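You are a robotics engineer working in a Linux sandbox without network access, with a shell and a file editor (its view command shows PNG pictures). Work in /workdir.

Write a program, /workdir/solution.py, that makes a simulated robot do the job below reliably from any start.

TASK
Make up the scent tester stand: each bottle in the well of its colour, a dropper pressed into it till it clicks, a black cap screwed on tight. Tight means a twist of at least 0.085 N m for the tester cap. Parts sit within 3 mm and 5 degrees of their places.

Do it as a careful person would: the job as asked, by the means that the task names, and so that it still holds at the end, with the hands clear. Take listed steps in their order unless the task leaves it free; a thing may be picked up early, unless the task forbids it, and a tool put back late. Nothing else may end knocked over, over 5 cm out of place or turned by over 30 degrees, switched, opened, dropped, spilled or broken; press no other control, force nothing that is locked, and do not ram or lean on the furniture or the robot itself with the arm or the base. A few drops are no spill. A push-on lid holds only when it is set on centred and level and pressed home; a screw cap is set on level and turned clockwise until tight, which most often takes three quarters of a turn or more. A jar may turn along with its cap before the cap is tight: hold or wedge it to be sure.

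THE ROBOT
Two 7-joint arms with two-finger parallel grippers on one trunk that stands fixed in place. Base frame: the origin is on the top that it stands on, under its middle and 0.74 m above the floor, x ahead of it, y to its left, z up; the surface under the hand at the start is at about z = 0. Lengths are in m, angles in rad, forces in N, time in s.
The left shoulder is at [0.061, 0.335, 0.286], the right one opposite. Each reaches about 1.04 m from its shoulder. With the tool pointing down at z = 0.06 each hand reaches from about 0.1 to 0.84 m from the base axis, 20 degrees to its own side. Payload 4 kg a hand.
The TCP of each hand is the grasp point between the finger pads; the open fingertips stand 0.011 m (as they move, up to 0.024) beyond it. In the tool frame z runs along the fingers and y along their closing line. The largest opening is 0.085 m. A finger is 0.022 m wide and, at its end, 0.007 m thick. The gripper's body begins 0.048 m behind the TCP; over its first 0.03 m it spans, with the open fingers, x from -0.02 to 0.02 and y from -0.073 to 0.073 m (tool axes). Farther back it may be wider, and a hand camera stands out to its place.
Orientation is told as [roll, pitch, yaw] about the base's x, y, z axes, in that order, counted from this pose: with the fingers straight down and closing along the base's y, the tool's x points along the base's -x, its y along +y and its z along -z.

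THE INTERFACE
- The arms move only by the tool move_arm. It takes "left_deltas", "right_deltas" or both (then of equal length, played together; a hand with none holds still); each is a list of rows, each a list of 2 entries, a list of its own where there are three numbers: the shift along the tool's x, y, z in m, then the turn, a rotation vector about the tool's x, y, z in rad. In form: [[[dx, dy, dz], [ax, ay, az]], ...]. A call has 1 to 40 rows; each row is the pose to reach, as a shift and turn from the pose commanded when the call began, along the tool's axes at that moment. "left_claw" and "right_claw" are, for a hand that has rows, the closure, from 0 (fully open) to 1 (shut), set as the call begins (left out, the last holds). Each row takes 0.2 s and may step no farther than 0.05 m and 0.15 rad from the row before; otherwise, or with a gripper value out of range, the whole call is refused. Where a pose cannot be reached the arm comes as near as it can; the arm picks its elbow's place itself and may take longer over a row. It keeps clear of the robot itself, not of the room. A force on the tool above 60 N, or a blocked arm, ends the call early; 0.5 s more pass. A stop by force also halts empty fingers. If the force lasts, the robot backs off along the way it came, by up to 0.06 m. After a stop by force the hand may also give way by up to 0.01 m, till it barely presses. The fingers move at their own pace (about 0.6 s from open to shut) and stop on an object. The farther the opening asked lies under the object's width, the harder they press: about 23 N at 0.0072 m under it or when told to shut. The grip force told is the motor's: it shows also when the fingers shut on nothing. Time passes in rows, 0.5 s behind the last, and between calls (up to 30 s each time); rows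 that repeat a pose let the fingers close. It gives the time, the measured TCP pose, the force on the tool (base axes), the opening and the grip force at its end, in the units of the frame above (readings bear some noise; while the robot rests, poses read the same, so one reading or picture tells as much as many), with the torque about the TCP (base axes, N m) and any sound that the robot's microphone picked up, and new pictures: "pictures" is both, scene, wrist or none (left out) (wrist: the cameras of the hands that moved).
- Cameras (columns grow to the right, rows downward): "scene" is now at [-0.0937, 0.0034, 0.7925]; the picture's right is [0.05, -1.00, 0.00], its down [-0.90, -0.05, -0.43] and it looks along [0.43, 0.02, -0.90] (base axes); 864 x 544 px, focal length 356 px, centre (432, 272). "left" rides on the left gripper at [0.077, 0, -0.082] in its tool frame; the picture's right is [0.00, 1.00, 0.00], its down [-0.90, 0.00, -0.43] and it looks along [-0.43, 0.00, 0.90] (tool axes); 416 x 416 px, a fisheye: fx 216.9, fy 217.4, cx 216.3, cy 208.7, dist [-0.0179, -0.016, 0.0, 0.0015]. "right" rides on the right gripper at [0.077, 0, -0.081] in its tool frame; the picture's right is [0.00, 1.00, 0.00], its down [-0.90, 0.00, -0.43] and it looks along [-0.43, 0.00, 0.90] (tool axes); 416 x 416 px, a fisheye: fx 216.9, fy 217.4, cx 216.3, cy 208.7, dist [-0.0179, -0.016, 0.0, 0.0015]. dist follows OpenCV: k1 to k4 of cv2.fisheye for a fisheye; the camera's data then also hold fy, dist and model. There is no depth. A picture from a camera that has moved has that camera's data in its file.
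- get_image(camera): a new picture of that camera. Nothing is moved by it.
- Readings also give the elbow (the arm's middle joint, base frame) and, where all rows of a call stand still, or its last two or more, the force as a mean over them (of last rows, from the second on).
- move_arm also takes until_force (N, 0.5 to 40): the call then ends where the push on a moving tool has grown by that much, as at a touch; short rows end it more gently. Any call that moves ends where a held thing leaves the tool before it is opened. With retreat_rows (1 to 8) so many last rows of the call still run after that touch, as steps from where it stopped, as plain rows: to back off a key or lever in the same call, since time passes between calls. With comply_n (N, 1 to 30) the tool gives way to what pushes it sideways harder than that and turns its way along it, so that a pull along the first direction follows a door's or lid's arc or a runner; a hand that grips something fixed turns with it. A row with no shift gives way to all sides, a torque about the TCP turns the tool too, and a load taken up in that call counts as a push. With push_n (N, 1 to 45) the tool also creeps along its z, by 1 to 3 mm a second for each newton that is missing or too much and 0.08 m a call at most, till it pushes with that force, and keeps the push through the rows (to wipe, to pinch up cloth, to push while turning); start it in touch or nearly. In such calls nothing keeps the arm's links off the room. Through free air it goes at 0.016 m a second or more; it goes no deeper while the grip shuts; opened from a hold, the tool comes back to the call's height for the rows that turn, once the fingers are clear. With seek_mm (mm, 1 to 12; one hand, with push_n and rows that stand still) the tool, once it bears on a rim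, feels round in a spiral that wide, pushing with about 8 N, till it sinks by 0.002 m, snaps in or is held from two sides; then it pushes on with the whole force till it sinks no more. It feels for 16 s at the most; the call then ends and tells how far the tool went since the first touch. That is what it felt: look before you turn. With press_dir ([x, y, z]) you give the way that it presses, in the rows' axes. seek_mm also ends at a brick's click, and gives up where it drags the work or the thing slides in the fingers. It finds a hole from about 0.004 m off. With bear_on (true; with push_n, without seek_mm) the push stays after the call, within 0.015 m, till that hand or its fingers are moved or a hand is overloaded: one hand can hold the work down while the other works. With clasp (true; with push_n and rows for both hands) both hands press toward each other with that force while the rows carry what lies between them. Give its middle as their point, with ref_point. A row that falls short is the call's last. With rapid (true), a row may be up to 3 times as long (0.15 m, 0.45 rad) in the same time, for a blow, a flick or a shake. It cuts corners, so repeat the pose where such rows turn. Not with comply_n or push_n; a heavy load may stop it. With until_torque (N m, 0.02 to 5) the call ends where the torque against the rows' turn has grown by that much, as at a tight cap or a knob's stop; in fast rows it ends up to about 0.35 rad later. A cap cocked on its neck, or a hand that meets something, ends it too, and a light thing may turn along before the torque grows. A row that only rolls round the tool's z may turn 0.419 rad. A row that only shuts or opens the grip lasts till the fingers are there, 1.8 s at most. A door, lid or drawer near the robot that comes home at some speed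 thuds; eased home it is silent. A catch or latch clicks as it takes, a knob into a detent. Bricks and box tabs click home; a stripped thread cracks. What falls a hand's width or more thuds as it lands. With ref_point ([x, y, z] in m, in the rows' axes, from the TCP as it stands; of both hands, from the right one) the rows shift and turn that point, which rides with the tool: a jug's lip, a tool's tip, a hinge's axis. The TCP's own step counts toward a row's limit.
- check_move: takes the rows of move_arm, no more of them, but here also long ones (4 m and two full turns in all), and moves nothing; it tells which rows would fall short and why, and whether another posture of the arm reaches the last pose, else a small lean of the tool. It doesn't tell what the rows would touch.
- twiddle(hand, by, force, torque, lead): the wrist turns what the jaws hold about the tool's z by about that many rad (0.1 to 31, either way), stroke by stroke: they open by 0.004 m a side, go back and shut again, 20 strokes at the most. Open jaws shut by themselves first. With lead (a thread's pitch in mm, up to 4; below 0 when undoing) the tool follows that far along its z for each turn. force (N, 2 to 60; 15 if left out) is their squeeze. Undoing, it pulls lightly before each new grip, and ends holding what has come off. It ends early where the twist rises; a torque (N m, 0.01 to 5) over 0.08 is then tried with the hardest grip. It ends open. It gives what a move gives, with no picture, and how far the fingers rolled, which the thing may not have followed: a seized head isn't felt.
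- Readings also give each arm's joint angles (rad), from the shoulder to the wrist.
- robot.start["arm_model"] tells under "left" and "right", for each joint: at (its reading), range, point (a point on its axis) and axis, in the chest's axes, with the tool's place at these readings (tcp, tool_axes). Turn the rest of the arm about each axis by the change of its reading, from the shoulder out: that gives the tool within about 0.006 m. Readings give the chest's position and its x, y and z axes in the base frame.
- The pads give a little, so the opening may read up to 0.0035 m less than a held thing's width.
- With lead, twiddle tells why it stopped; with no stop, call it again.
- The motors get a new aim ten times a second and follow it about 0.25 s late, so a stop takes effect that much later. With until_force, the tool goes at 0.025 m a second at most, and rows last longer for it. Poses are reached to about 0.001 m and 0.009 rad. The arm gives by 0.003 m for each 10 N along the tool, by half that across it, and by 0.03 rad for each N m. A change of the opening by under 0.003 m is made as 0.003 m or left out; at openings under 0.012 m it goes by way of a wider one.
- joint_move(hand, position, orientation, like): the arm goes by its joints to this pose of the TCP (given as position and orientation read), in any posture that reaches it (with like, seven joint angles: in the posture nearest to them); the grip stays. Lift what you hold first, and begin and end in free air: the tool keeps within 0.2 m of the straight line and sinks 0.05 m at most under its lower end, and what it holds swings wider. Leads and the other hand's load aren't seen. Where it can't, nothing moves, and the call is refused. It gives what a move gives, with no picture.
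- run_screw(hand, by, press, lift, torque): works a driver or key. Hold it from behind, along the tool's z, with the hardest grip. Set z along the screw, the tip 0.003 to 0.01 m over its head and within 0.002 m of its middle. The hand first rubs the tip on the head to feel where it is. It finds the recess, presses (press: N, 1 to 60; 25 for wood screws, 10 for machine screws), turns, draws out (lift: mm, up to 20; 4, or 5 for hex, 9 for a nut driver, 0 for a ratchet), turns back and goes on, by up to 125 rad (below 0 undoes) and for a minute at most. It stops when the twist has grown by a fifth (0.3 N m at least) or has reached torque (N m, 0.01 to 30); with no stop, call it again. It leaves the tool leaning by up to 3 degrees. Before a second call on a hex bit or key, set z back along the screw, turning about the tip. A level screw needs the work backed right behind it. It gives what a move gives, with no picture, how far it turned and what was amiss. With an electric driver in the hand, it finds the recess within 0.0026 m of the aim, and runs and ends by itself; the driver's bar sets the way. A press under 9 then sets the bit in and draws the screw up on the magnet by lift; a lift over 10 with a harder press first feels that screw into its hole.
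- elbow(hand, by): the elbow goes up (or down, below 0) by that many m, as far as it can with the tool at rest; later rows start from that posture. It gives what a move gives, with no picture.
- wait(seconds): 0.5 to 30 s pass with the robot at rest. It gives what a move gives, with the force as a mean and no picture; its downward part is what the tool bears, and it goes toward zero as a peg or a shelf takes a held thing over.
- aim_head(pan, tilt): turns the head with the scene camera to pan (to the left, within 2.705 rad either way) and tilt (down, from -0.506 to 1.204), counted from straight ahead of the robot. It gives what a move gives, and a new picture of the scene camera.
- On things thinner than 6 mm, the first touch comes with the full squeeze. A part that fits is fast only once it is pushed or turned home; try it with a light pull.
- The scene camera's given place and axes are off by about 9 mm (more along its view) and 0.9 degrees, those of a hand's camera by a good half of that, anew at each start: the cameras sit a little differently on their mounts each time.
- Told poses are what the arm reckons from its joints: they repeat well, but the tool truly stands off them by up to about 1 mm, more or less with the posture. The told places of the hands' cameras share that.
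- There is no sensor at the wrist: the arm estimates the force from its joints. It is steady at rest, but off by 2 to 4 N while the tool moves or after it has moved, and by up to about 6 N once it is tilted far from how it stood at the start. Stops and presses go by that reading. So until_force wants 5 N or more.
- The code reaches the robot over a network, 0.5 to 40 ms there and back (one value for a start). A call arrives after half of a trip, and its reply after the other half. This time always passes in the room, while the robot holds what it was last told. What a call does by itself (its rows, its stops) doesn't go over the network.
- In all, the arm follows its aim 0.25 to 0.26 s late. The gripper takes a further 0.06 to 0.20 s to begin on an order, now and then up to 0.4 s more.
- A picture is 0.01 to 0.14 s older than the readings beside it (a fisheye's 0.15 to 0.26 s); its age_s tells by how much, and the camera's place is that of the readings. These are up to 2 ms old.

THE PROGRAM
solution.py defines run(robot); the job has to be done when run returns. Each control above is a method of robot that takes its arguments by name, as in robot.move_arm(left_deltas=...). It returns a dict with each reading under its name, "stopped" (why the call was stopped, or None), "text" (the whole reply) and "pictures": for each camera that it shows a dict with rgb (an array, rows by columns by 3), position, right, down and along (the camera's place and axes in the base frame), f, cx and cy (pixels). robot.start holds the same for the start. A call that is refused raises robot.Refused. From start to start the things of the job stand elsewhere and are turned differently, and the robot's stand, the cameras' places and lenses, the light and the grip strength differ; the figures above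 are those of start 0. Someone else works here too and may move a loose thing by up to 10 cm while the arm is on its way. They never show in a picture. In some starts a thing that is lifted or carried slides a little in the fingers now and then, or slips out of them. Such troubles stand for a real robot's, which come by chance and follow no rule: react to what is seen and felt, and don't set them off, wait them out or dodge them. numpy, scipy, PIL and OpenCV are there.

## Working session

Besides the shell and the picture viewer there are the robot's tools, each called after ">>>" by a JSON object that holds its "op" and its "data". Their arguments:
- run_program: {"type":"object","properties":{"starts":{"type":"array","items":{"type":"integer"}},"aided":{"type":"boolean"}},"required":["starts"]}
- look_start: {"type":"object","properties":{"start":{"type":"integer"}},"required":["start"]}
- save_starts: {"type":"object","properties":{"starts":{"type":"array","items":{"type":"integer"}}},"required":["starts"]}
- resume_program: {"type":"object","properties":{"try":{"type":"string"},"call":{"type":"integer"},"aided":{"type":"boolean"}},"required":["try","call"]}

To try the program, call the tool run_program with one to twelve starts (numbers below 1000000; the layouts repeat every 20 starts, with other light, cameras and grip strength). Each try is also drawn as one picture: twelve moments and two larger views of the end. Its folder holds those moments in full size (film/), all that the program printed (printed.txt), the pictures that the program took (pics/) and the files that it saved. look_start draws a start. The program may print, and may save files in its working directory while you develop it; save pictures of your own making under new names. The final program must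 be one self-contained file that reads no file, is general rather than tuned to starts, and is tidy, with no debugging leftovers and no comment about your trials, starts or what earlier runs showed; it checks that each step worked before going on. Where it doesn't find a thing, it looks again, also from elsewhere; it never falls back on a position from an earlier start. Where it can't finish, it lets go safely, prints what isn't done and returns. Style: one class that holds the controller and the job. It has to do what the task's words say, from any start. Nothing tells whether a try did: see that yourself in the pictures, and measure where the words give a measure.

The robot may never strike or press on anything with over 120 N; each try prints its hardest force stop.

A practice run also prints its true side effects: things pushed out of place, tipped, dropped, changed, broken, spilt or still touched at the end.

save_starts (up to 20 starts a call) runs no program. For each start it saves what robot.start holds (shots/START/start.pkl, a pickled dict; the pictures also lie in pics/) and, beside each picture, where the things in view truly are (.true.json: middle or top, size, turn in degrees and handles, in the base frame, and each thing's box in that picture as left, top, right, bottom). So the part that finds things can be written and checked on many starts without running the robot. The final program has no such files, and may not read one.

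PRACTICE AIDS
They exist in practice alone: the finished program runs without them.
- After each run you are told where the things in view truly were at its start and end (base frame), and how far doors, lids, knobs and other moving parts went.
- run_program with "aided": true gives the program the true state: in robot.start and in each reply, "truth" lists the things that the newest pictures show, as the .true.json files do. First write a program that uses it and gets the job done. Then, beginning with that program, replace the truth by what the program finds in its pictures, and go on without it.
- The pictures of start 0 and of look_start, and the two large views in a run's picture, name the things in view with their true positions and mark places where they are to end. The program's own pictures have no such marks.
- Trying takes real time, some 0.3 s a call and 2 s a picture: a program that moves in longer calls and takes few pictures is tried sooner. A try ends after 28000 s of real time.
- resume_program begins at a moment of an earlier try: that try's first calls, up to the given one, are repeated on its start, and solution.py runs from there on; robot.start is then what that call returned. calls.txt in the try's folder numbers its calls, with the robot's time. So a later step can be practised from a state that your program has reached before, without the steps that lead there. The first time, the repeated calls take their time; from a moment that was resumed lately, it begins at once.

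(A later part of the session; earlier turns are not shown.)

>>> {"op": "run_program", "data": {"starts": [3002,3004,3006,3008,3009,3013,3015,3017]}}

```text
start 3002: the program ran to its end; ended at 1239 s after 695 calls; force stops 0; side effects: none; picture: runs/027_start3002/film.png
truly, at the start (base frame, m): tester stand middle [0.26, 0.077, 0.015], turned 55.0 degrees; jasmine tester middle [0.485, 0.1, 0.037], turned -108.0 degrees; orange tester middle [0.447, 0.162, 0.037], turned -118.0 degrees; apple tester middle [0.149, 0.266, 0.037], turned 38.0 degrees; peony tester middle [0.396, 0.485, 0.037], turned 118.0 degrees; sandalwood tester middle [0.451, 0.298, 0.037], turned -117.0 degrees; dropper insert middle [0.566, -0.244, 0.007], turned 45.0 degrees; tester cap middle [0.478, -0.062, 0.013], turned 57.0 degrees; dropper insert middle [0.24, -0.331, 0.007], turned -54.0 degrees; tester cap middle [0.414, -0.041, 0.013], turned 75.0 degrees; dropper insert middle [0.528, 0.028, 0.007], turned -68.0 degrees; tester cap middle [0.583, -0.325, 0.013], turned -78.0 degrees; dropper insert middle [0.509, -0.235, 0.007], turned 2.0 degrees; tester cap middle [0.334, -0.24, 0.013], turned 87.0 degrees; dropper insert middle [0.201, -0.385, 0.007], turned 154.0 degrees; tester cap middle [0.446, -0.277, 0.013], turned -141.0 degrees
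truly, at the end (base frame, m): tester stand middle [0.26, 0.077, 0.015], turned 55.0 degrees; jasmine tester middle [0.192, -0.011, 0.049], turned -125.0 degrees; orange tester middle [0.223, 0.035, 0.049], turned -33.0 degrees; apple tester middle [0.256, 0.08, 0.049], turned 147.0 degrees; peony tester middle [0.288, 0.127, 0.049], turned -35.0 degrees; sandalwood tester middle [0.32, 0.172, 0.049], turned 145.0 degrees; tester cap middle [0.288, 0.127, 0.09], turned 23.0 degrees; tester cap middle [0.256, 0.08, 0.09], turned 24.0 degrees; tester cap middle [0.192, -0.011, 0.09], turned -97.0 degrees; tester cap middle [0.32, 0.172, 0.09], turned 22.0 degrees; tester cap middle [0.223, 0.035, 0.09], turned 86.0 degrees

start 3004: the program ran to its end; ended at 1243 s after 695 calls; force stops 0; side effects: none; picture: runs/027_start3004/film.png
truly, at the start (base frame, m): tester stand middle [0.439, 0.222, 0.015], turned -90.0 degrees; jasmine tester middle [0.318, 0.244, 0.037], turned -116.0 degrees; orange tester middle [0.521, 0.451, 0.037], turned -18.0 degrees; apple tester middle [0.199, 0.131, 0.037], turned -75.0 degrees; peony tester middle [0.401, 0.491, 0.037], turned 146.0 degrees; sandalwood tester middle [0.304, 0.353, 0.037], turned 17.0 degrees; dropper insert middle [0.277, -0.08, 0.007], turned -108.0 degrees; tester cap middle [0.464, -0.058, 0.013], turned 17.0 degrees; dropper insert middle [0.314, -0.315, 0.007], turned -107.0 degrees; tester cap middle [0.377, -0.324, 0.013], turned -95.0 degrees; dropper insert middle [0.335, 0.078, 0.007], turned 27.0 degrees; tester cap middle [0.149, -0.299, 0.013], turned 7.0 degrees; dropper insert middle [0.253, 0.065, 0.007], turned 138.0 degrees; tester cap middle [0.398,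 0.013, 0.013], turned 92.0 degrees; dropper insert middle [0.279, -0.24, 0.007], turned -86.0 degrees; tester cap middle [0.204, -0.362, 0.013], turned 107.0 degrees
truly, at the end (base frame, m): tester stand middle [0.439, 0.222, 0.015], turned -90.0 degrees; jasmine tester middle [0.444, 0.334, 0.049], turned -180.0 degrees; orange tester middle [0.444, 0.278, 0.049], turned -90.0 degrees; apple tester middle [0.443, 0.222, 0.049], turned 0.0 degrees; peony tester middle [0.443, 0.166, 0.049], turned 1.0 degrees; sandalwood tester middle [0.443, 0.11, 0.049], turned 1.0 degrees; tester cap middle [0.443, 0.11, 0.09], turned 30.0 degrees; tester cap middle [0.444, 0.334, 0.09], turned 149.0 degrees; tester cap middle [0.443, 0.166, 0.09], turned 29.0 degrees; tester cap middle [0.444, 0.278, 0.09], turned 120.0 degrees; tester cap middle [0.443, 0.222, 0.09], turned 29.0 degrees

start 3006: the program ran to its end; ended at 1333 s after 765 calls; force stops 0; side effects: none; picture: runs/027_start3006/film.png
truly, at the start (base frame, m): tester stand middle [0.408, -0.038, 0.015], turned -85.0 degrees; jasmine tester middle [0.475, 0.195, 0.037], turned 144.0 degrees; orange tester middle [0.297, -0.024, 0.037], turned -73.0 degrees; apple tester middle [0.134, 0.195, 0.037], turned 73.0 degrees; peony tester middle [0.304, 0.324, 0.037], turned 128.0 degrees; sandalwood tester middle [0.349, 0.157, 0.037], turned 44.0 degrees; dropper insert middle [0.38, -0.366, 0.007], turned 105.0 degrees; tester cap middle [0.267, -0.548, 0.013], turned -138.0 degrees; dropper insert middle [0.325, -0.356, 0.007], turned -126.0 degrees; tester cap middle [0.191, -0.038, 0.013], turned 161.0 degrees; dropper insert middle [0.229, 0.032, 0.007], turned -180.0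 degrees; tester cap middle [0.208, -0.222, 0.013], turned 8.0 degrees; dropper insert middle [0.316, -0.169, 0.007], turned 124.0 degrees; tester cap middle [0.172, -0.374, 0.013], turned 177.0 degrees; dropper insert middle [0.501, 0.064, 0.007], turned 55.0 degrees; tester cap middle [0.254, -0.391, 0.013], turned -176.0 degrees
truly, at the end (base frame, m): tester stand middle [0.408, -0.038, 0.015], turned -85.0 degrees; jasmine tester middle [0.403, 0.074, 0.049], turned -174.0 degrees; orange tester middle [0.408, 0.018, 0.049], turned -175.0 degrees; apple tester middle [0.413, -0.037, 0.049], turned 6.0 degrees; peony tester middle [0.418, -0.093, 0.049], turned 95.0 degrees; sandalwood tester middle [0.422, -0.149, 0.049], turned 7.0 degrees; dropper insert middle [0.408, 0.018, 0.091], turned -132.0 degrees; tester cap middle [0.422, -0.149, 0.09], turned -83.0 degrees; tester cap middle [0.418, -0.093, 0.09], turned 5.0 degrees; tester cap middle [0.413, -0.037, 0.09], turned 7.0 degrees; tester cap middle [0.408, 0.018, 0.09], turned -10.0 degrees; tester cap middle [0.403, 0.074, 0.09], turned -100.0 degrees
Setback at 259 s: the bottle slipped out of the right hand

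start 3008: the program ran to its end; ended at 1390 s after 794 calls; force stops 0; side effects: none; picture: runs/027_start3008/film.png
truly, at the start (base frame, m): tester stand middle [0.298, 0.003, 0.015], turned 179.0 degrees; jasmine tester middle [0.191, 0.461, 0.037], turned -33.0 degrees; orange tester middle [0.223, 0.287, 0.037], turned -115.0 degrees; apple tester middle [0.357, 0.37, 0.037], turned 103.0 degrees; peony tester middle [0.398, 0.239, 0.037], turned 8.0 degrees; sandalwood tester middle [0.476, 0.301, 0.037], turned -25.0 degrees; dropper insert middle [0.071, -0.163, 0.008], turned -139.0 degrees; tester cap middle [0.362, -0.181, 0.013], turned -71.0 degrees; dropper insert middle [0.5, -0.255, 0.007], turned -156.0 degrees; tester cap middle [0.427, -0.224, 0.013], turned 16.0 degrees; dropper insert middle [0.274, 0.108, 0.007], turned 2.0 degrees; tester cap middle [0.446, 0.103, 0.013], turned 87.0 degrees; dropper insert middle [0.196, -0.173, 0.007], turned -110.0 degrees; tester cap middle [0.183, -0.122, 0.013], turned -170.0 degrees; dropper insert middle [0.271, -0.301, 0.007], turned -140.0 degrees; tester cap middle [0.261, -0.386, 0.013], turned 163.0 degrees
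truly, at the end (base frame, m): tester stand middle [0.298, 0.003, 0.015], turned 179.0 degrees; jasmine tester middle [0.41, -0.004, 0.049], turned 89.0 degrees; orange tester middle [0.354, -0.004, 0.049], turned -91.0 degrees; apple tester middle [0.297, -0.002, 0.049], turned -1.0 degrees; peony tester middle [0.242, -0.001, 0.049], turned -91.0 degrees; sandalwood tester middle [0.186, 0.0, 0.049], turned -90.0 degrees; dropper insert middle [0.354, -0.004, 0.091], turned 120.0 degrees; tester cap middle [0.242, -0.001, 0.09], turned 29.0 degrees; tester cap middle [0.41, -0.004, 0.09], turned 1.0 degrees; tester cap middle [0.186, 0.0, 0.09], turned 21.0 degrees; tester cap middle [0.297, -0.002, 0.09], turned 29.0 degrees; tester cap middle [0.354, -0.004, 0.09], turned 43.0 degrees
Setback at 268 s: the bottle slipped out of the left hand
Setback at 332 s: the bottle slipped out of the right hand

start 3009: the program ran to its end; ended at 1224 s after 708 calls; force stops 0; side effects: none; picture: runs/027_start3009/film.png
truly, at the start (base frame, m): tester stand middle [0.488, 0.348, 0.015], turned -92.0 degrees; jasmine tester middle [0.203, 0.405, 0.037], turned -104.0 degrees; orange tester middle [0.274, 0.123, 0.037], turned -171.0 degrees; apple tester middle [0.299, -0.031, 0.037], turned 64.0 degrees; peony tester middle [0.454, 0.143, 0.037], turned -97.0 degrees; sandalwood tester middle [0.309, 0.475, 0.037], turned 152.0 degrees; dropper insert middle [0.395, -0.282, 0.007], turned -149.0 degrees; tester cap middle [0.526, -0.2, 0.013], turned 81.0 degrees; dropper insert middle [0.386, -0.234, 0.007], turned -70.0 degrees; tester cap middle [0.189, -0.074, 0.013], turned 68.0 degrees; dropper insert middle [0.441, -0.313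, 0.007], turned 153.0 degrees; tester cap middle [0.198, -0.32, 0.013], turned -144.0 degrees; dropper insert middle [0.302, -0.345, 0.007], turned -28.0 degrees; tester cap middle [0.184, -0.016, 0.013], turned 89.0 degrees; dropper insert middle [0.263, 0.032, 0.007], turned -103.0 degrees; tester cap middle [0.422, -0.076, 0.013], turned 56.0 degrees
truly, at the end (base frame, m): tester stand middle [0.488, 0.348, 0.015], turned -92.0 degrees; jasmine tester middle [0.497, 0.46, 0.049], turned -2.0 degrees; orange tester middle [0.495, 0.403, 0.049], turned -92.0 degrees; apple tester middle [0.493, 0.348, 0.049], turned 87.0 degrees; peony tester middle [0.491, 0.292, 0.049], turned 177.0 degrees; sandalwood tester middle [0.489, 0.235, 0.049], turned 86.0 degrees; tester cap middle [0.491, 0.292, 0.09], turned 118.0 degrees; tester cap middle [0.489, 0.235, 0.09], turned 116.0 degrees; tester cap middle [0.497, 0.46, 0.09], turned 12.0 degrees; dropper insert middle [0.497, 0.46, 0.091], turned -47.0 degrees; tester cap middle [0.495, 0.403, 0.09], turned 134.0 degrees; tester cap middle [0.493, 0.348, 0.09], turned 149.0 degrees

start 3013: the program ran to its end; ended at 1289 s after 740 calls; force stops 0; side effects: none; picture: runs/027_start3013/film.png
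truly, at the start (base frame, m): tester stand middle [0.278, 0.157, 0.015], turned 18.0 degrees; jasmine tester middle [0.426, 0.3, 0.037], turned -38.0 degrees; orange tester middle [0.397, 0.362, 0.037], turned -1.0 degrees; apple tester middle [0.191, 0.314, 0.037], turned -33.0 degrees; peony tester middle [0.325, 0.306, 0.037], turned 111.0 degrees; sandalwood tester middle [0.222, 0.43, 0.037], turned -27.0 degrees; dropper insert middle [0.509, -0.105, 0.008], turned -166.0 degrees; tester cap middle [0.276, -0.003, 0.013], turned -152.0 degrees; dropper insert middle [0.258, -0.244, 0.007], turned 26.0 degrees; tester cap middle [0.402, -0.298, 0.013], turned 23.0 degrees; dropper insert middle [0.387, -0.117, 0.007], turned -35.0 degrees; tester cap middle [0.476, -0.246, 0.013], turned -80.0 degrees; dropper insert middle [0.413, -0.239, 0.007], turned 25.0 degrees; tester cap middle [0.437, -0.019, 0.013], turned 83.0 degrees; dropper insert middle [0.341, -0.283, 0.007], turned -94.0 degrees; tester cap middle [0.352, -0.059, 0.013], turned 113.0 degrees
truly, at the end (base frame, m): tester stand middle [0.278, 0.157, 0.015], turned 18.0 degrees; jasmine tester middle [0.171, 0.127, 0.049], turned 18.0 degrees; orange tester middle [0.223, 0.144, 0.049], turned -72.0 degrees; apple tester middle [0.277, 0.161, 0.049], turned 19.0 degrees; peony tester middle [0.33, 0.179, 0.049], turned -160.0 degrees; sandalwood tester middle [0.383, 0.196, 0.049], turned -72.0 degrees; tester cap middle [0.171, 0.127, 0.09], turned 48.0 degrees; tester cap middle [0.223, 0.144, 0.09], turned 37.0 degrees; tester cap middle [0.33, 0.179, 0.09], turned 111.0 degrees; tester cap middle [0.383, 0.196, 0.09], turned 17.0 degrees; tester cap middle [0.277, 0.161, 0.09],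 turned 64.0 degrees

start 3015: the program ran to its end; ended at 1362 s after 725 calls; force stops 0; side effects: none; picture: runs/027_start3015/film.png
truly, at the start (base frame, m): tester stand middle [0.261, 0.231, 0.015], turned -178.0 degrees; jasmine tester middle [0.154, 0.324, 0.037], turned 121.0 degrees; orange tester middle [0.305, 0.435, 0.037], turned 79.0 degrees; apple tester middle [0.311, -0.068, 0.037], turned -171.0 degrees; peony tester middle [0.518, 0.334, 0.037], turned 168.0 degrees; sandalwood tester middle [0.452, 0.303, 0.037], turned 114.0 degrees; dropper insert middle [0.397, -0.092, 0.007], turned 100.0 degrees; tester cap middle [0.385, 0.054, 0.013], turned -154.0 degrees; dropper insert middle [0.17, -0.207, 0.007], turned -94.0 degrees; tester cap middle [0.454, -0.256, 0.013], turned 21.0 degrees; dropper insert middle [0.577, -0.274, 0.007], turned -111.0 degrees; tester cap middle [0.473, -0.05, 0.013], turned -147.0 degrees; dropper insert middle [0.256, -0.227, 0.007], turned 163.0 degrees; tester cap middle [0.296, 0.024, 0.013], turned 100.0 degrees; dropper insert middle [0.214, -0.122, 0.007], turned -3.0 degrees; tester cap middle [0.285, -0.278, 0.013], turned 109.0 degrees
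truly, at the end (base frame, m): tester stand middle [0.261, 0.231, 0.015], turned -178.0 degrees; jasmine tester middle [0.374, 0.231, 0.049], turned 94.0 degrees; orange tester middle [0.317, 0.229, 0.049], turned 92.0 degrees; apple tester middle [0.261, 0.226, 0.049], turned -88.0 degrees; peony tester middle [0.205, 0.224, 0.049], turned -178.0 degrees; sandalwood tester middle [0.15, 0.221, 0.049], turned -89.0 degrees; tester cap middle [0.15, 0.221, 0.09], turned 152.0 degrees; tester cap middle [0.374, 0.231, 0.09], turned 122.0 degrees; tester cap middle [0.317, 0.229, 0.09], turned 31.0 degrees; tester cap middle [0.205, 0.224, 0.09], turned 34.0 degrees; tester cap middle [0.261, 0.226, 0.09], turned -154.0 degrees

start 3017: the program ran to its end; ended at 1343 s after 781 calls; force stops 0; side effects: none; picture: runs/027_start3017/film.png
truly, at the start (base frame, m): tester stand middle [0.334, 0.055, 0.015], turned -89.0 degrees; jasmine tester middle [0.403, 0.396, 0.037], turned -32.0 degrees; orange tester middle [0.196, 0.068, 0.037], turned 70.0 degrees; apple tester middle [0.409, 0.256, 0.037], turned -138.0 degrees; peony tester middle [0.314, 0.339, 0.037], turned 152.0 degrees; sandalwood tester middle [0.19, 0.127, 0.037], turned -111.0 degrees; dropper insert middle [0.194, 0.012, 0.007], turned 159.0 degrees; tester cap middle [0.163, -0.319, 0.013], turned -86.0 degrees; dropper insert middle [0.417, 0.195, 0.007], turned -100.0 degrees; tester cap middle [0.419, -0.265, 0.013], turned 25.0 degrees; dropper insert middle [0.192, -0.095, 0.007], turned -80.0 degrees; tester cap middle [0.436, -0.097, 0.013], turned -113.0 degrees; dropper insert middle [0.482, 0.049, 0.007], turned 148.0 degrees; tester cap middle [0.471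, -0.408, 0.013], turned 158.0 degrees; dropper insert middle [0.425, 0.109, 0.007], turned 87.0 degrees; tester cap middle [0.519, -0.113, 0.013], turned 133.0 degrees
truly, at the end (base frame, m): tester stand middle [0.333, 0.055, 0.015], turned -90.0 degrees; jasmine tester middle [0.338, 0.167, 0.049], turned -89.0 degrees; orange tester middle [0.338, 0.111, 0.049], turned 3.0 degrees; apple tester middle [0.338, 0.055, 0.049], turned 91.0 degrees; peony tester middle [0.339, -0.001, 0.049], turned 90.0 degrees; sandalwood tester middle [0.34, -0.057, 0.049], turned -179.0 degrees; tester cap middle [0.338, 0.055, 0.09], turned 16.0 degrees; tester cap middle [0.338, 0.111, 0.09], turned 93.0 degrees; tester cap middle [0.338, 0.167, 0.09], turned 45.0 degrees; tester cap middle [0.339, -0.001, 0.09], turned 88.0 degrees; dropper insert middle [0.338, 0.055, 0.091], turned 136.0 degrees; tester cap middle [0.34, -0.057, 0.09], turned 1.0 degrees
Setback at 226 s: the bottle slipped out of the right hand
```

View /workdir/runs/027_start3008/film.png

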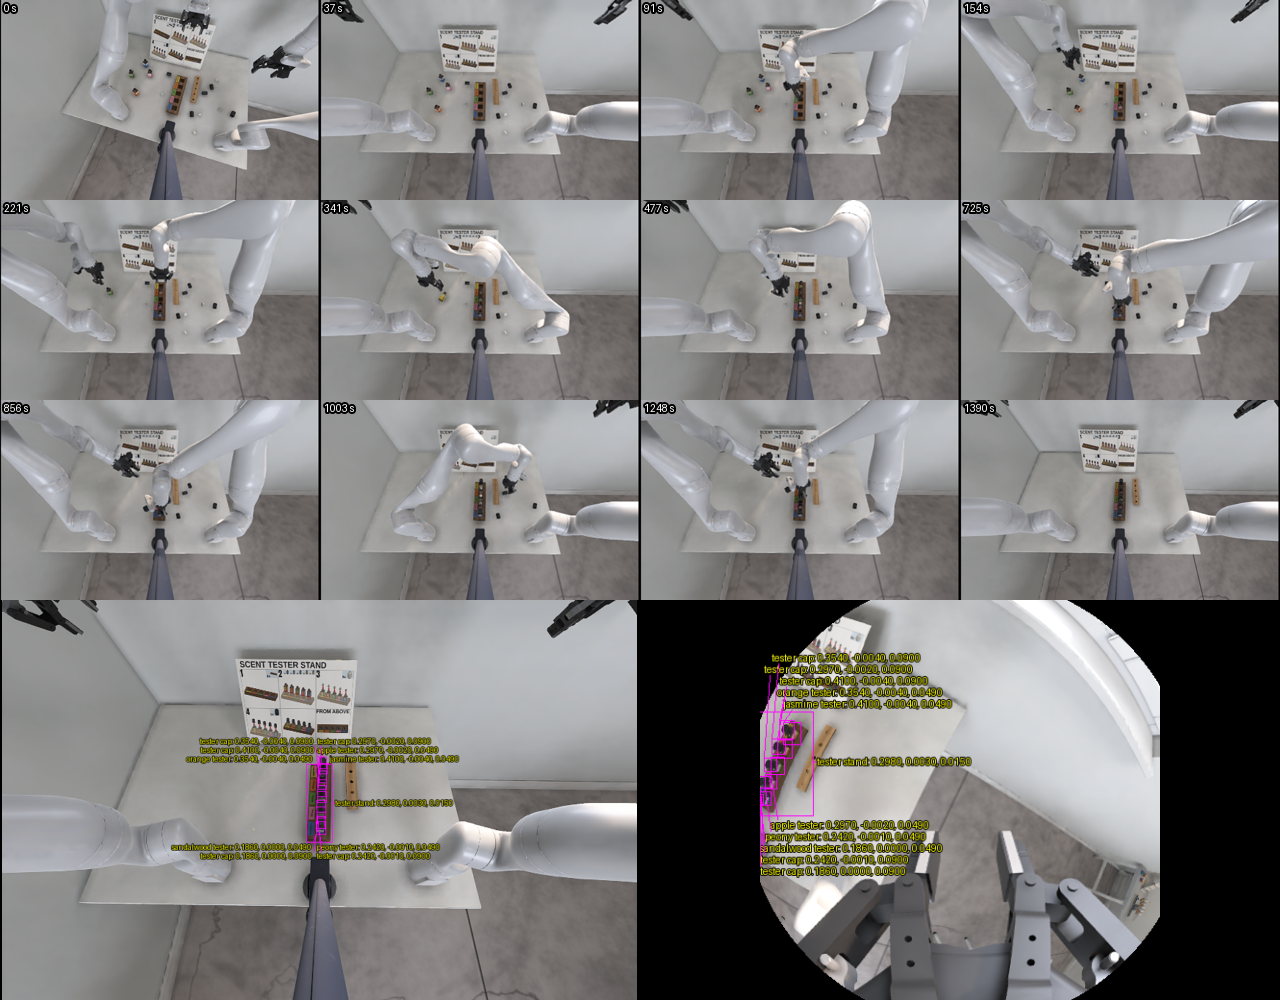

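```bash
cd /workdir; ls runs | tail -24; for d in runs/025_* runs/027_*; do echo "== $d: $(grep -c snap $d/calls.txt) snaps; $(cat $d/printed.txt | tr '\n' ';')"; done; ls runs/027_start3008; head -30 runs/027_start3008/calls.txt | cut -c1-220
```

```text
022_start2008
022_start2009
022_start2010
022_start2011
022_start2012
022_start2013
022_start2014
022_start2015
025_start3000
025_start3001
025_start3010
025_start3011
025_start3012
025_start3016
025_start3018
025_start3019
027_start3002
027_start3004
027_start3006
027_start3008
027_start3009
027_start3013
027_start3015
027_start3017
== runs/025_start3000: 0 snaps; 
== runs/025_start3001: 0 snaps; Setback at 1074 s: the grip on the cap is 0.0 mm wide;
== runs/025_start3010: 0 snaps; 
== runs/025_start3011: 0 snaps; 
== runs/025_start3012: 0 snaps; 
== runs/025_start3016: 0 snaps; Setback at 1231 s: no hand got over a cap;
== runs/025_start3018: 0 snaps; 
== runs/025_start3019: 0 snaps; 
== runs/027_start3002: 0 snaps; 
== runs/027_start3004: 0 snaps; 
== runs/027_start3006: 0 snaps; Setback at 259 s: the bottle slipped out of the right hand;
== runs/027_start3008: 0 snaps; Setback at 268 s: the bottle slipped out of the left hand;Setback at 332 s: the bottle slipped out of the right hand;
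== runs/027_start3009: 0 snaps; 
== runs/027_start3013: 0 snaps; 
== runs/027_start3015: 0 snaps; 
== runs/027_start3017: 0 snaps; Setback at 226 s: the bottle slipped out of the right hand;
calls.txt
film
film.png
pics
printed.txt
solution.py
1 1.2 s aim_head
2 6.3 s joint_move
3 7.3 s wait
4 7.3 s get_image
5 9.8 s joint_move
6 10.8 s wait
7 10.8 s get_image
8 15.3 s joint_move
9 16.3 s wait
10 16.3 s get_image
11 18.2 s joint_move
12 19.2 s wait
13 19.3 s get_image
14 23.9 s joint_move
15 27.6 s joint_move
16 31.1 s joint_move
17 32.2 s wait
18 32.2 s get_image
19 37.1 s joint_move
20 39.1 s joint_move
21 40.2 s wait
22 40.2 s get_image
23 44.8 s joint_move
24 45.8 s wait
25 45.8 s get_image
26 51.2 s joint_move
27 52.2 s wait
28 52.3 s get_image
29 58.1 s joint_move
30 59.1 s wait
```

```bash
cd /workdir && cat dev/pics.py; for p in "3006 259" "3008 268" "3008 332" "3017 226"; do set -- $p; echo "== $1 at $2"; awk -v t=$2 '$2>t-16 && $2<t+14' runs/027_start$1/calls.txt | tr '\n' ';'; echo; done
```

```text
# pics.py run first last [step]: sheet of the pictures of an unlogged run between two call numbers
import sys,json,glob,cv2,numpy as np
run='/workdir/runs/'+sys.argv[1]
calls=[l.split() for l in open(run+'/calls.txt')]
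imgs=[c for c in calls if c[3] in('get_image','aim_head')]
files=[f for f in sorted(glob.glob(run+'/pics/*.json')) if '/000_' not in f]
ims=[]; want=sys.argv[2:]
for c,f in zip(imgs,files):
    if any(int(w.split('-')[0])<=int(c[0])<=int(w.split('-')[-1]) for w in want):
        p=json.load(open(f)); print(c[:2],f.split('/')[-1],p['position'],np.round(p['along'],2))
        im=cv2.resize(cv2.imread(f[:-4]+'png'),(416,416)); cv2.putText(im,c[0]+f.split('_')[-1][:1],(2,14),0,.5,(0,0,255),1); ims.append(im)
while len(ims)%4: ims.append(ims[0]*0)
cv2.imwrite('/workdir/pics/m.png',np.vstack([np.hstack(ims[i:i+4]) for i in range(0,len(ims),4)]))
== 3006 at 259
155 245.7 s joint_move;156 246.6 s move_arm;157 247.6 s wait;158 247.6 s get_image;159 248.8 s check_move;160 250.1 s move_arm;161 251.1 s wait;162 251.1 s get_image;163 252.9 s check_move;164 253.7 s move_arm;165 256.1 s move_arm;166 257.2 s move_arm;167 258.6 s move_arm;168 263.0 s joint_move;169 266.0 s joint_move;170 267.0 s wait;171 267.0 s get_image;172 269.2 s joint_move;173 270.3 s move_arm;174 271.3 s wait;175 271.3 s get_image;176 271.7 s check_move;
== 3008 at 268
159 256.6 s joint_move;160 257.8 s move_arm;161 258.8 s wait;162 258.8 s get_image;163 259.6 s check_move;164 260.9 s move_arm;165 261.9 s wait;166 261.9 s get_image;167 262.4 s check_move;168 263.2 s move_arm;169 265.6 s move_arm;170 266.7 s move_arm;171 268.1 s move_arm;172 272.3 s joint_move;173 276.5 s joint_move;174 278.1 s move_arm;175 279.1 s wait;176 279.1 s get_image;
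== 3008 at 332
205 319.8 s joint_move;206 320.8 s move_arm;207 321.8 s wait;208 321.8 s get_image;209 322.7 s check_move;210 324.3 s move_arm;211 325.3 s wait;212 325.3 s get_image;213 326.7 s check_move;214 327.4 s move_arm;215 329.4 s move_arm;216 330.6 s move_arm;217 332.0 s move_arm;218 334.2 s joint_move;219 335.5 s move_arm;220 336.5 s wait;221 336.5 s get_image;222 340.6 s joint_move;223 341.7 s move_arm;224 342.8 s wait;225 342.8 s get_image;226 343.8 s check_move;227 345.3 s move_arm;
== 3017 at 226
128 212.9 s joint_move;129 213.8 s move_arm;130 214.8 s wait;131 214.8 s get_image;132 216.6 s check_move;133 217.9 s move_arm;134 218.9 s wait;135 218.9 s get_image;136 220.8 s check_move;137 221.5 s move_arm;138 224.0 s move_arm;139 225.1 s move_arm;140 226.2 s move_arm;141 227.7 s joint_move;142 229.0 s move_arm;143 230.0 s wait;144 230.0 s get_image;145 232.8 s joint_move;146 233.9 s move_arm;147 234.9 s wait;148 234.9 s get_image;149 236.4 s check_move;150 237.9 s move_arm;151 238.9 s wait;152 238.9 s get_image;
```

```bash
cd /workdir && python3 dev/pics.py 027_start3008 162-176 208-226 && cp pics/m.png pics/m3008.png && python3 dev/pics.py 027_start3006 158-180 && cp pics/m.png pics/m3006.png && python3 dev/pics.py 027_start3017 131-150 && cp pics/m.png pics/m3017.png && python3 -c "
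import cv2,numpy as np
a=[cv2.imread('/workdir/pics/m%d.png'%k) for k in (3006,3017)]
print([x.shape for x in a])
cv2.imwrite('/workdir/pics/m2.png',np.vstack([x[:416] for x in a]))"
```

```text
['162', '258.8'] 189_left.json [0.251, 0.5532, 0.2126] [-0.46 -0.68 -0.57]
['166', '261.9'] 194_left.json [0.2506, 0.5538, 0.1401] [-0.45 -0.69 -0.57]
['176', '279.1'] 205_left.json [0.1568, 0.4646, 0.2615] [ 0.43  0.   -0.9 ]
['208', '321.8'] 239_right.json [0.4006, 0.2694, 0.2613] [-0.43  0.01 -0.9 ]
['212', '325.3'] 244_right.json [0.4016, 0.2699, 0.1422] [-0.43  0.   -0.9 ]
['221', '336.5'] 253_right.json [0.3538, 0.2844, 0.2612] [-0.37 -0.21 -0.9 ]
['225', '342.8'] 258_right.json [0.3717, 0.2548, 0.2606] [-0.4   0.15 -0.9 ]
['158', '247.6'] 184_right.json [0.365, 0.249, 0.2387] [-0.4   0.51 -0.76]
['162', '251.1'] 188_right.json [0.363, 0.2457, 0.166] [-0.38  0.53 -0.76]
['171', '267.0'] 199_left.json [0.2878, 0.3554, 0.261] [ 0.22 -0.37 -0.9 ]
['175', '271.3'] 203_left.json [0.3208, 0.4148, 0.2612] [ 0.15 -0.41 -0.9 ]
['179', '274.2'] 207_left.json [0.3188, 0.4138, 0.1425] [ 0.15 -0.4  -0.9 ]
['131', '214.8'] 154_right.json [0.2698, 0.0435, 0.2618] [-0.41  0.13 -0.9 ]
['135', '218.9'] 158_right.json [0.2681, 0.0397, 0.1871] [-0.4   0.15 -0.9 ]
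['144', '230.0'] 168_right.json [0.2319, 0.067, 0.2613] [-0.43  0.   -0.9 ]
['148', '234.9'] 173_right.json [0.2736, 0.0699, 0.2611] [-0.43 -0.02 -0.9 ]
[(832, 1664, 3), (416, 1664, 3)]
```

View /workdir/pics/m3008.png

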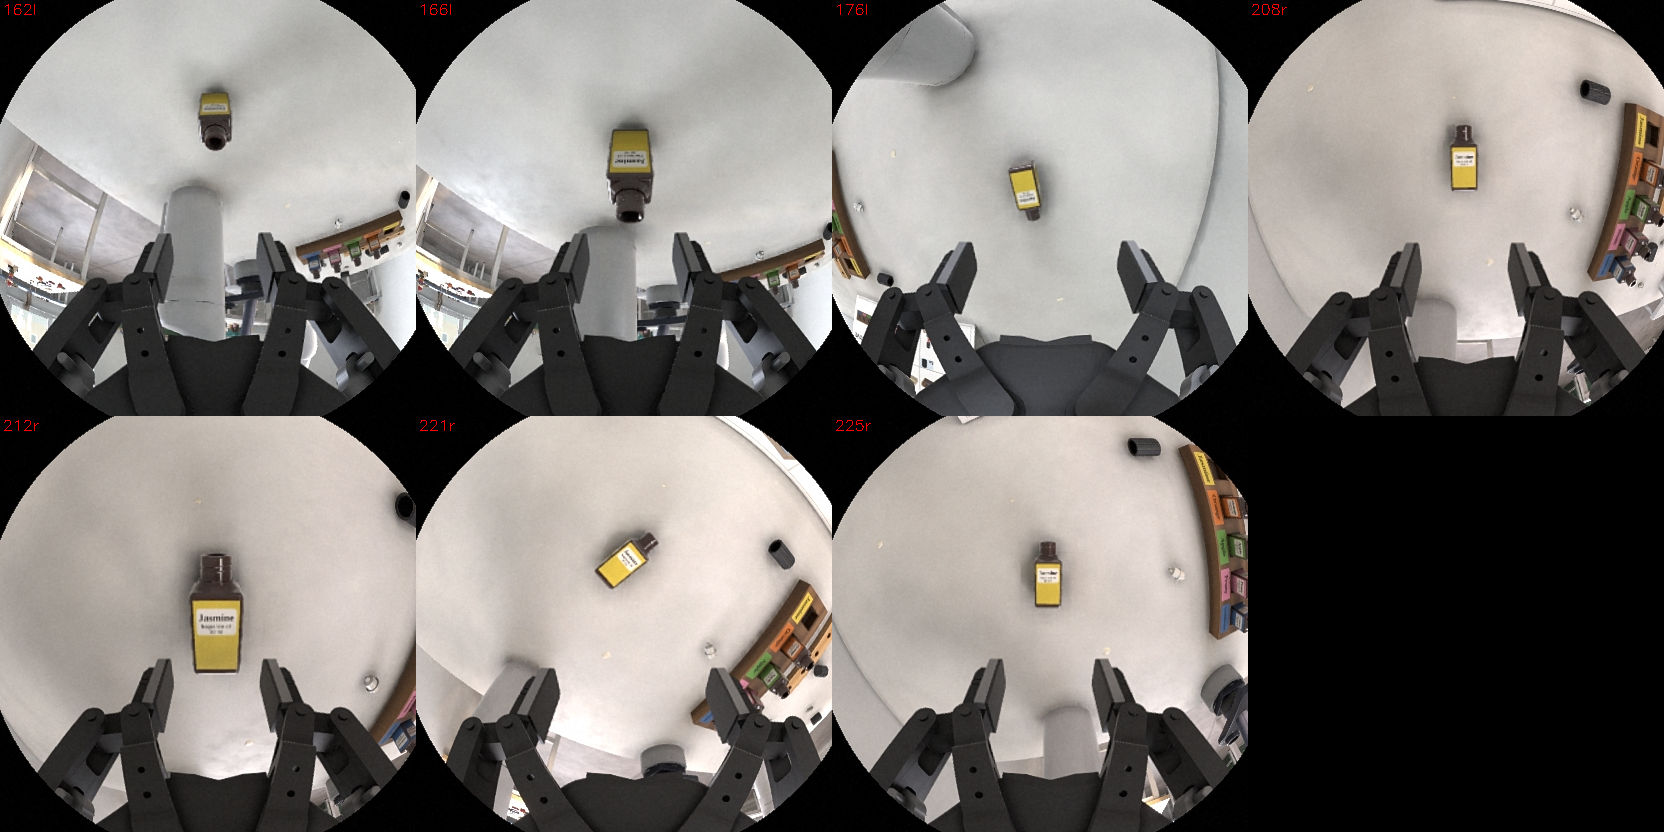

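View /workdir/pics/m2.png

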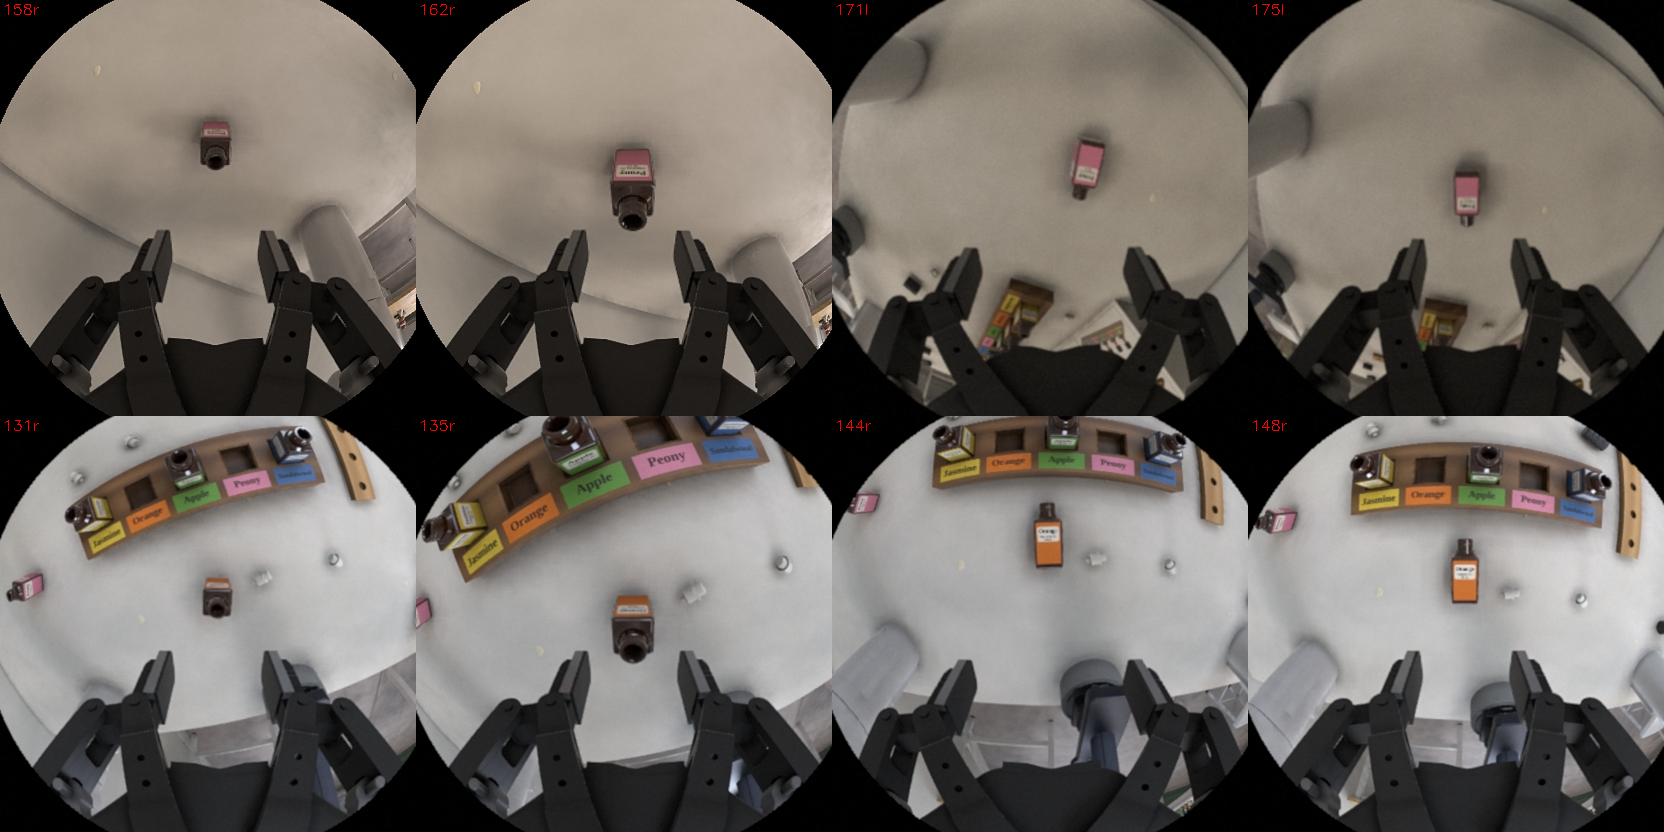

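```bash
cd /workdir && cmp solution.py runs/027_start3017/solution.py && cmp solution.py runs/025_start3000/solution.py && echo "identical to the tried file"; python3 -m py_compile solution.py && echo compiles; grep -nE "open\(|imwrite|imread|pickle|truth|\.load|\.save|sleep" solution.py; grep -nE "^(import|from|class) |print\(" solution.py
```

```text
identical to the tried file
compiles
7:from functools import cache
8:from itertools import product
9:from types import SimpleNamespace as Data
11:import cv2
12:import numpy as np
13:from numpy.linalg import inv, norm
14:from scipy.spatial.transform import Rotation
640:class TesterStand:
1755:                print(f'Setback at {self.state["t"]:.0f} s: {setback}')
1777:            print(f'Not done: {fault}.')
```

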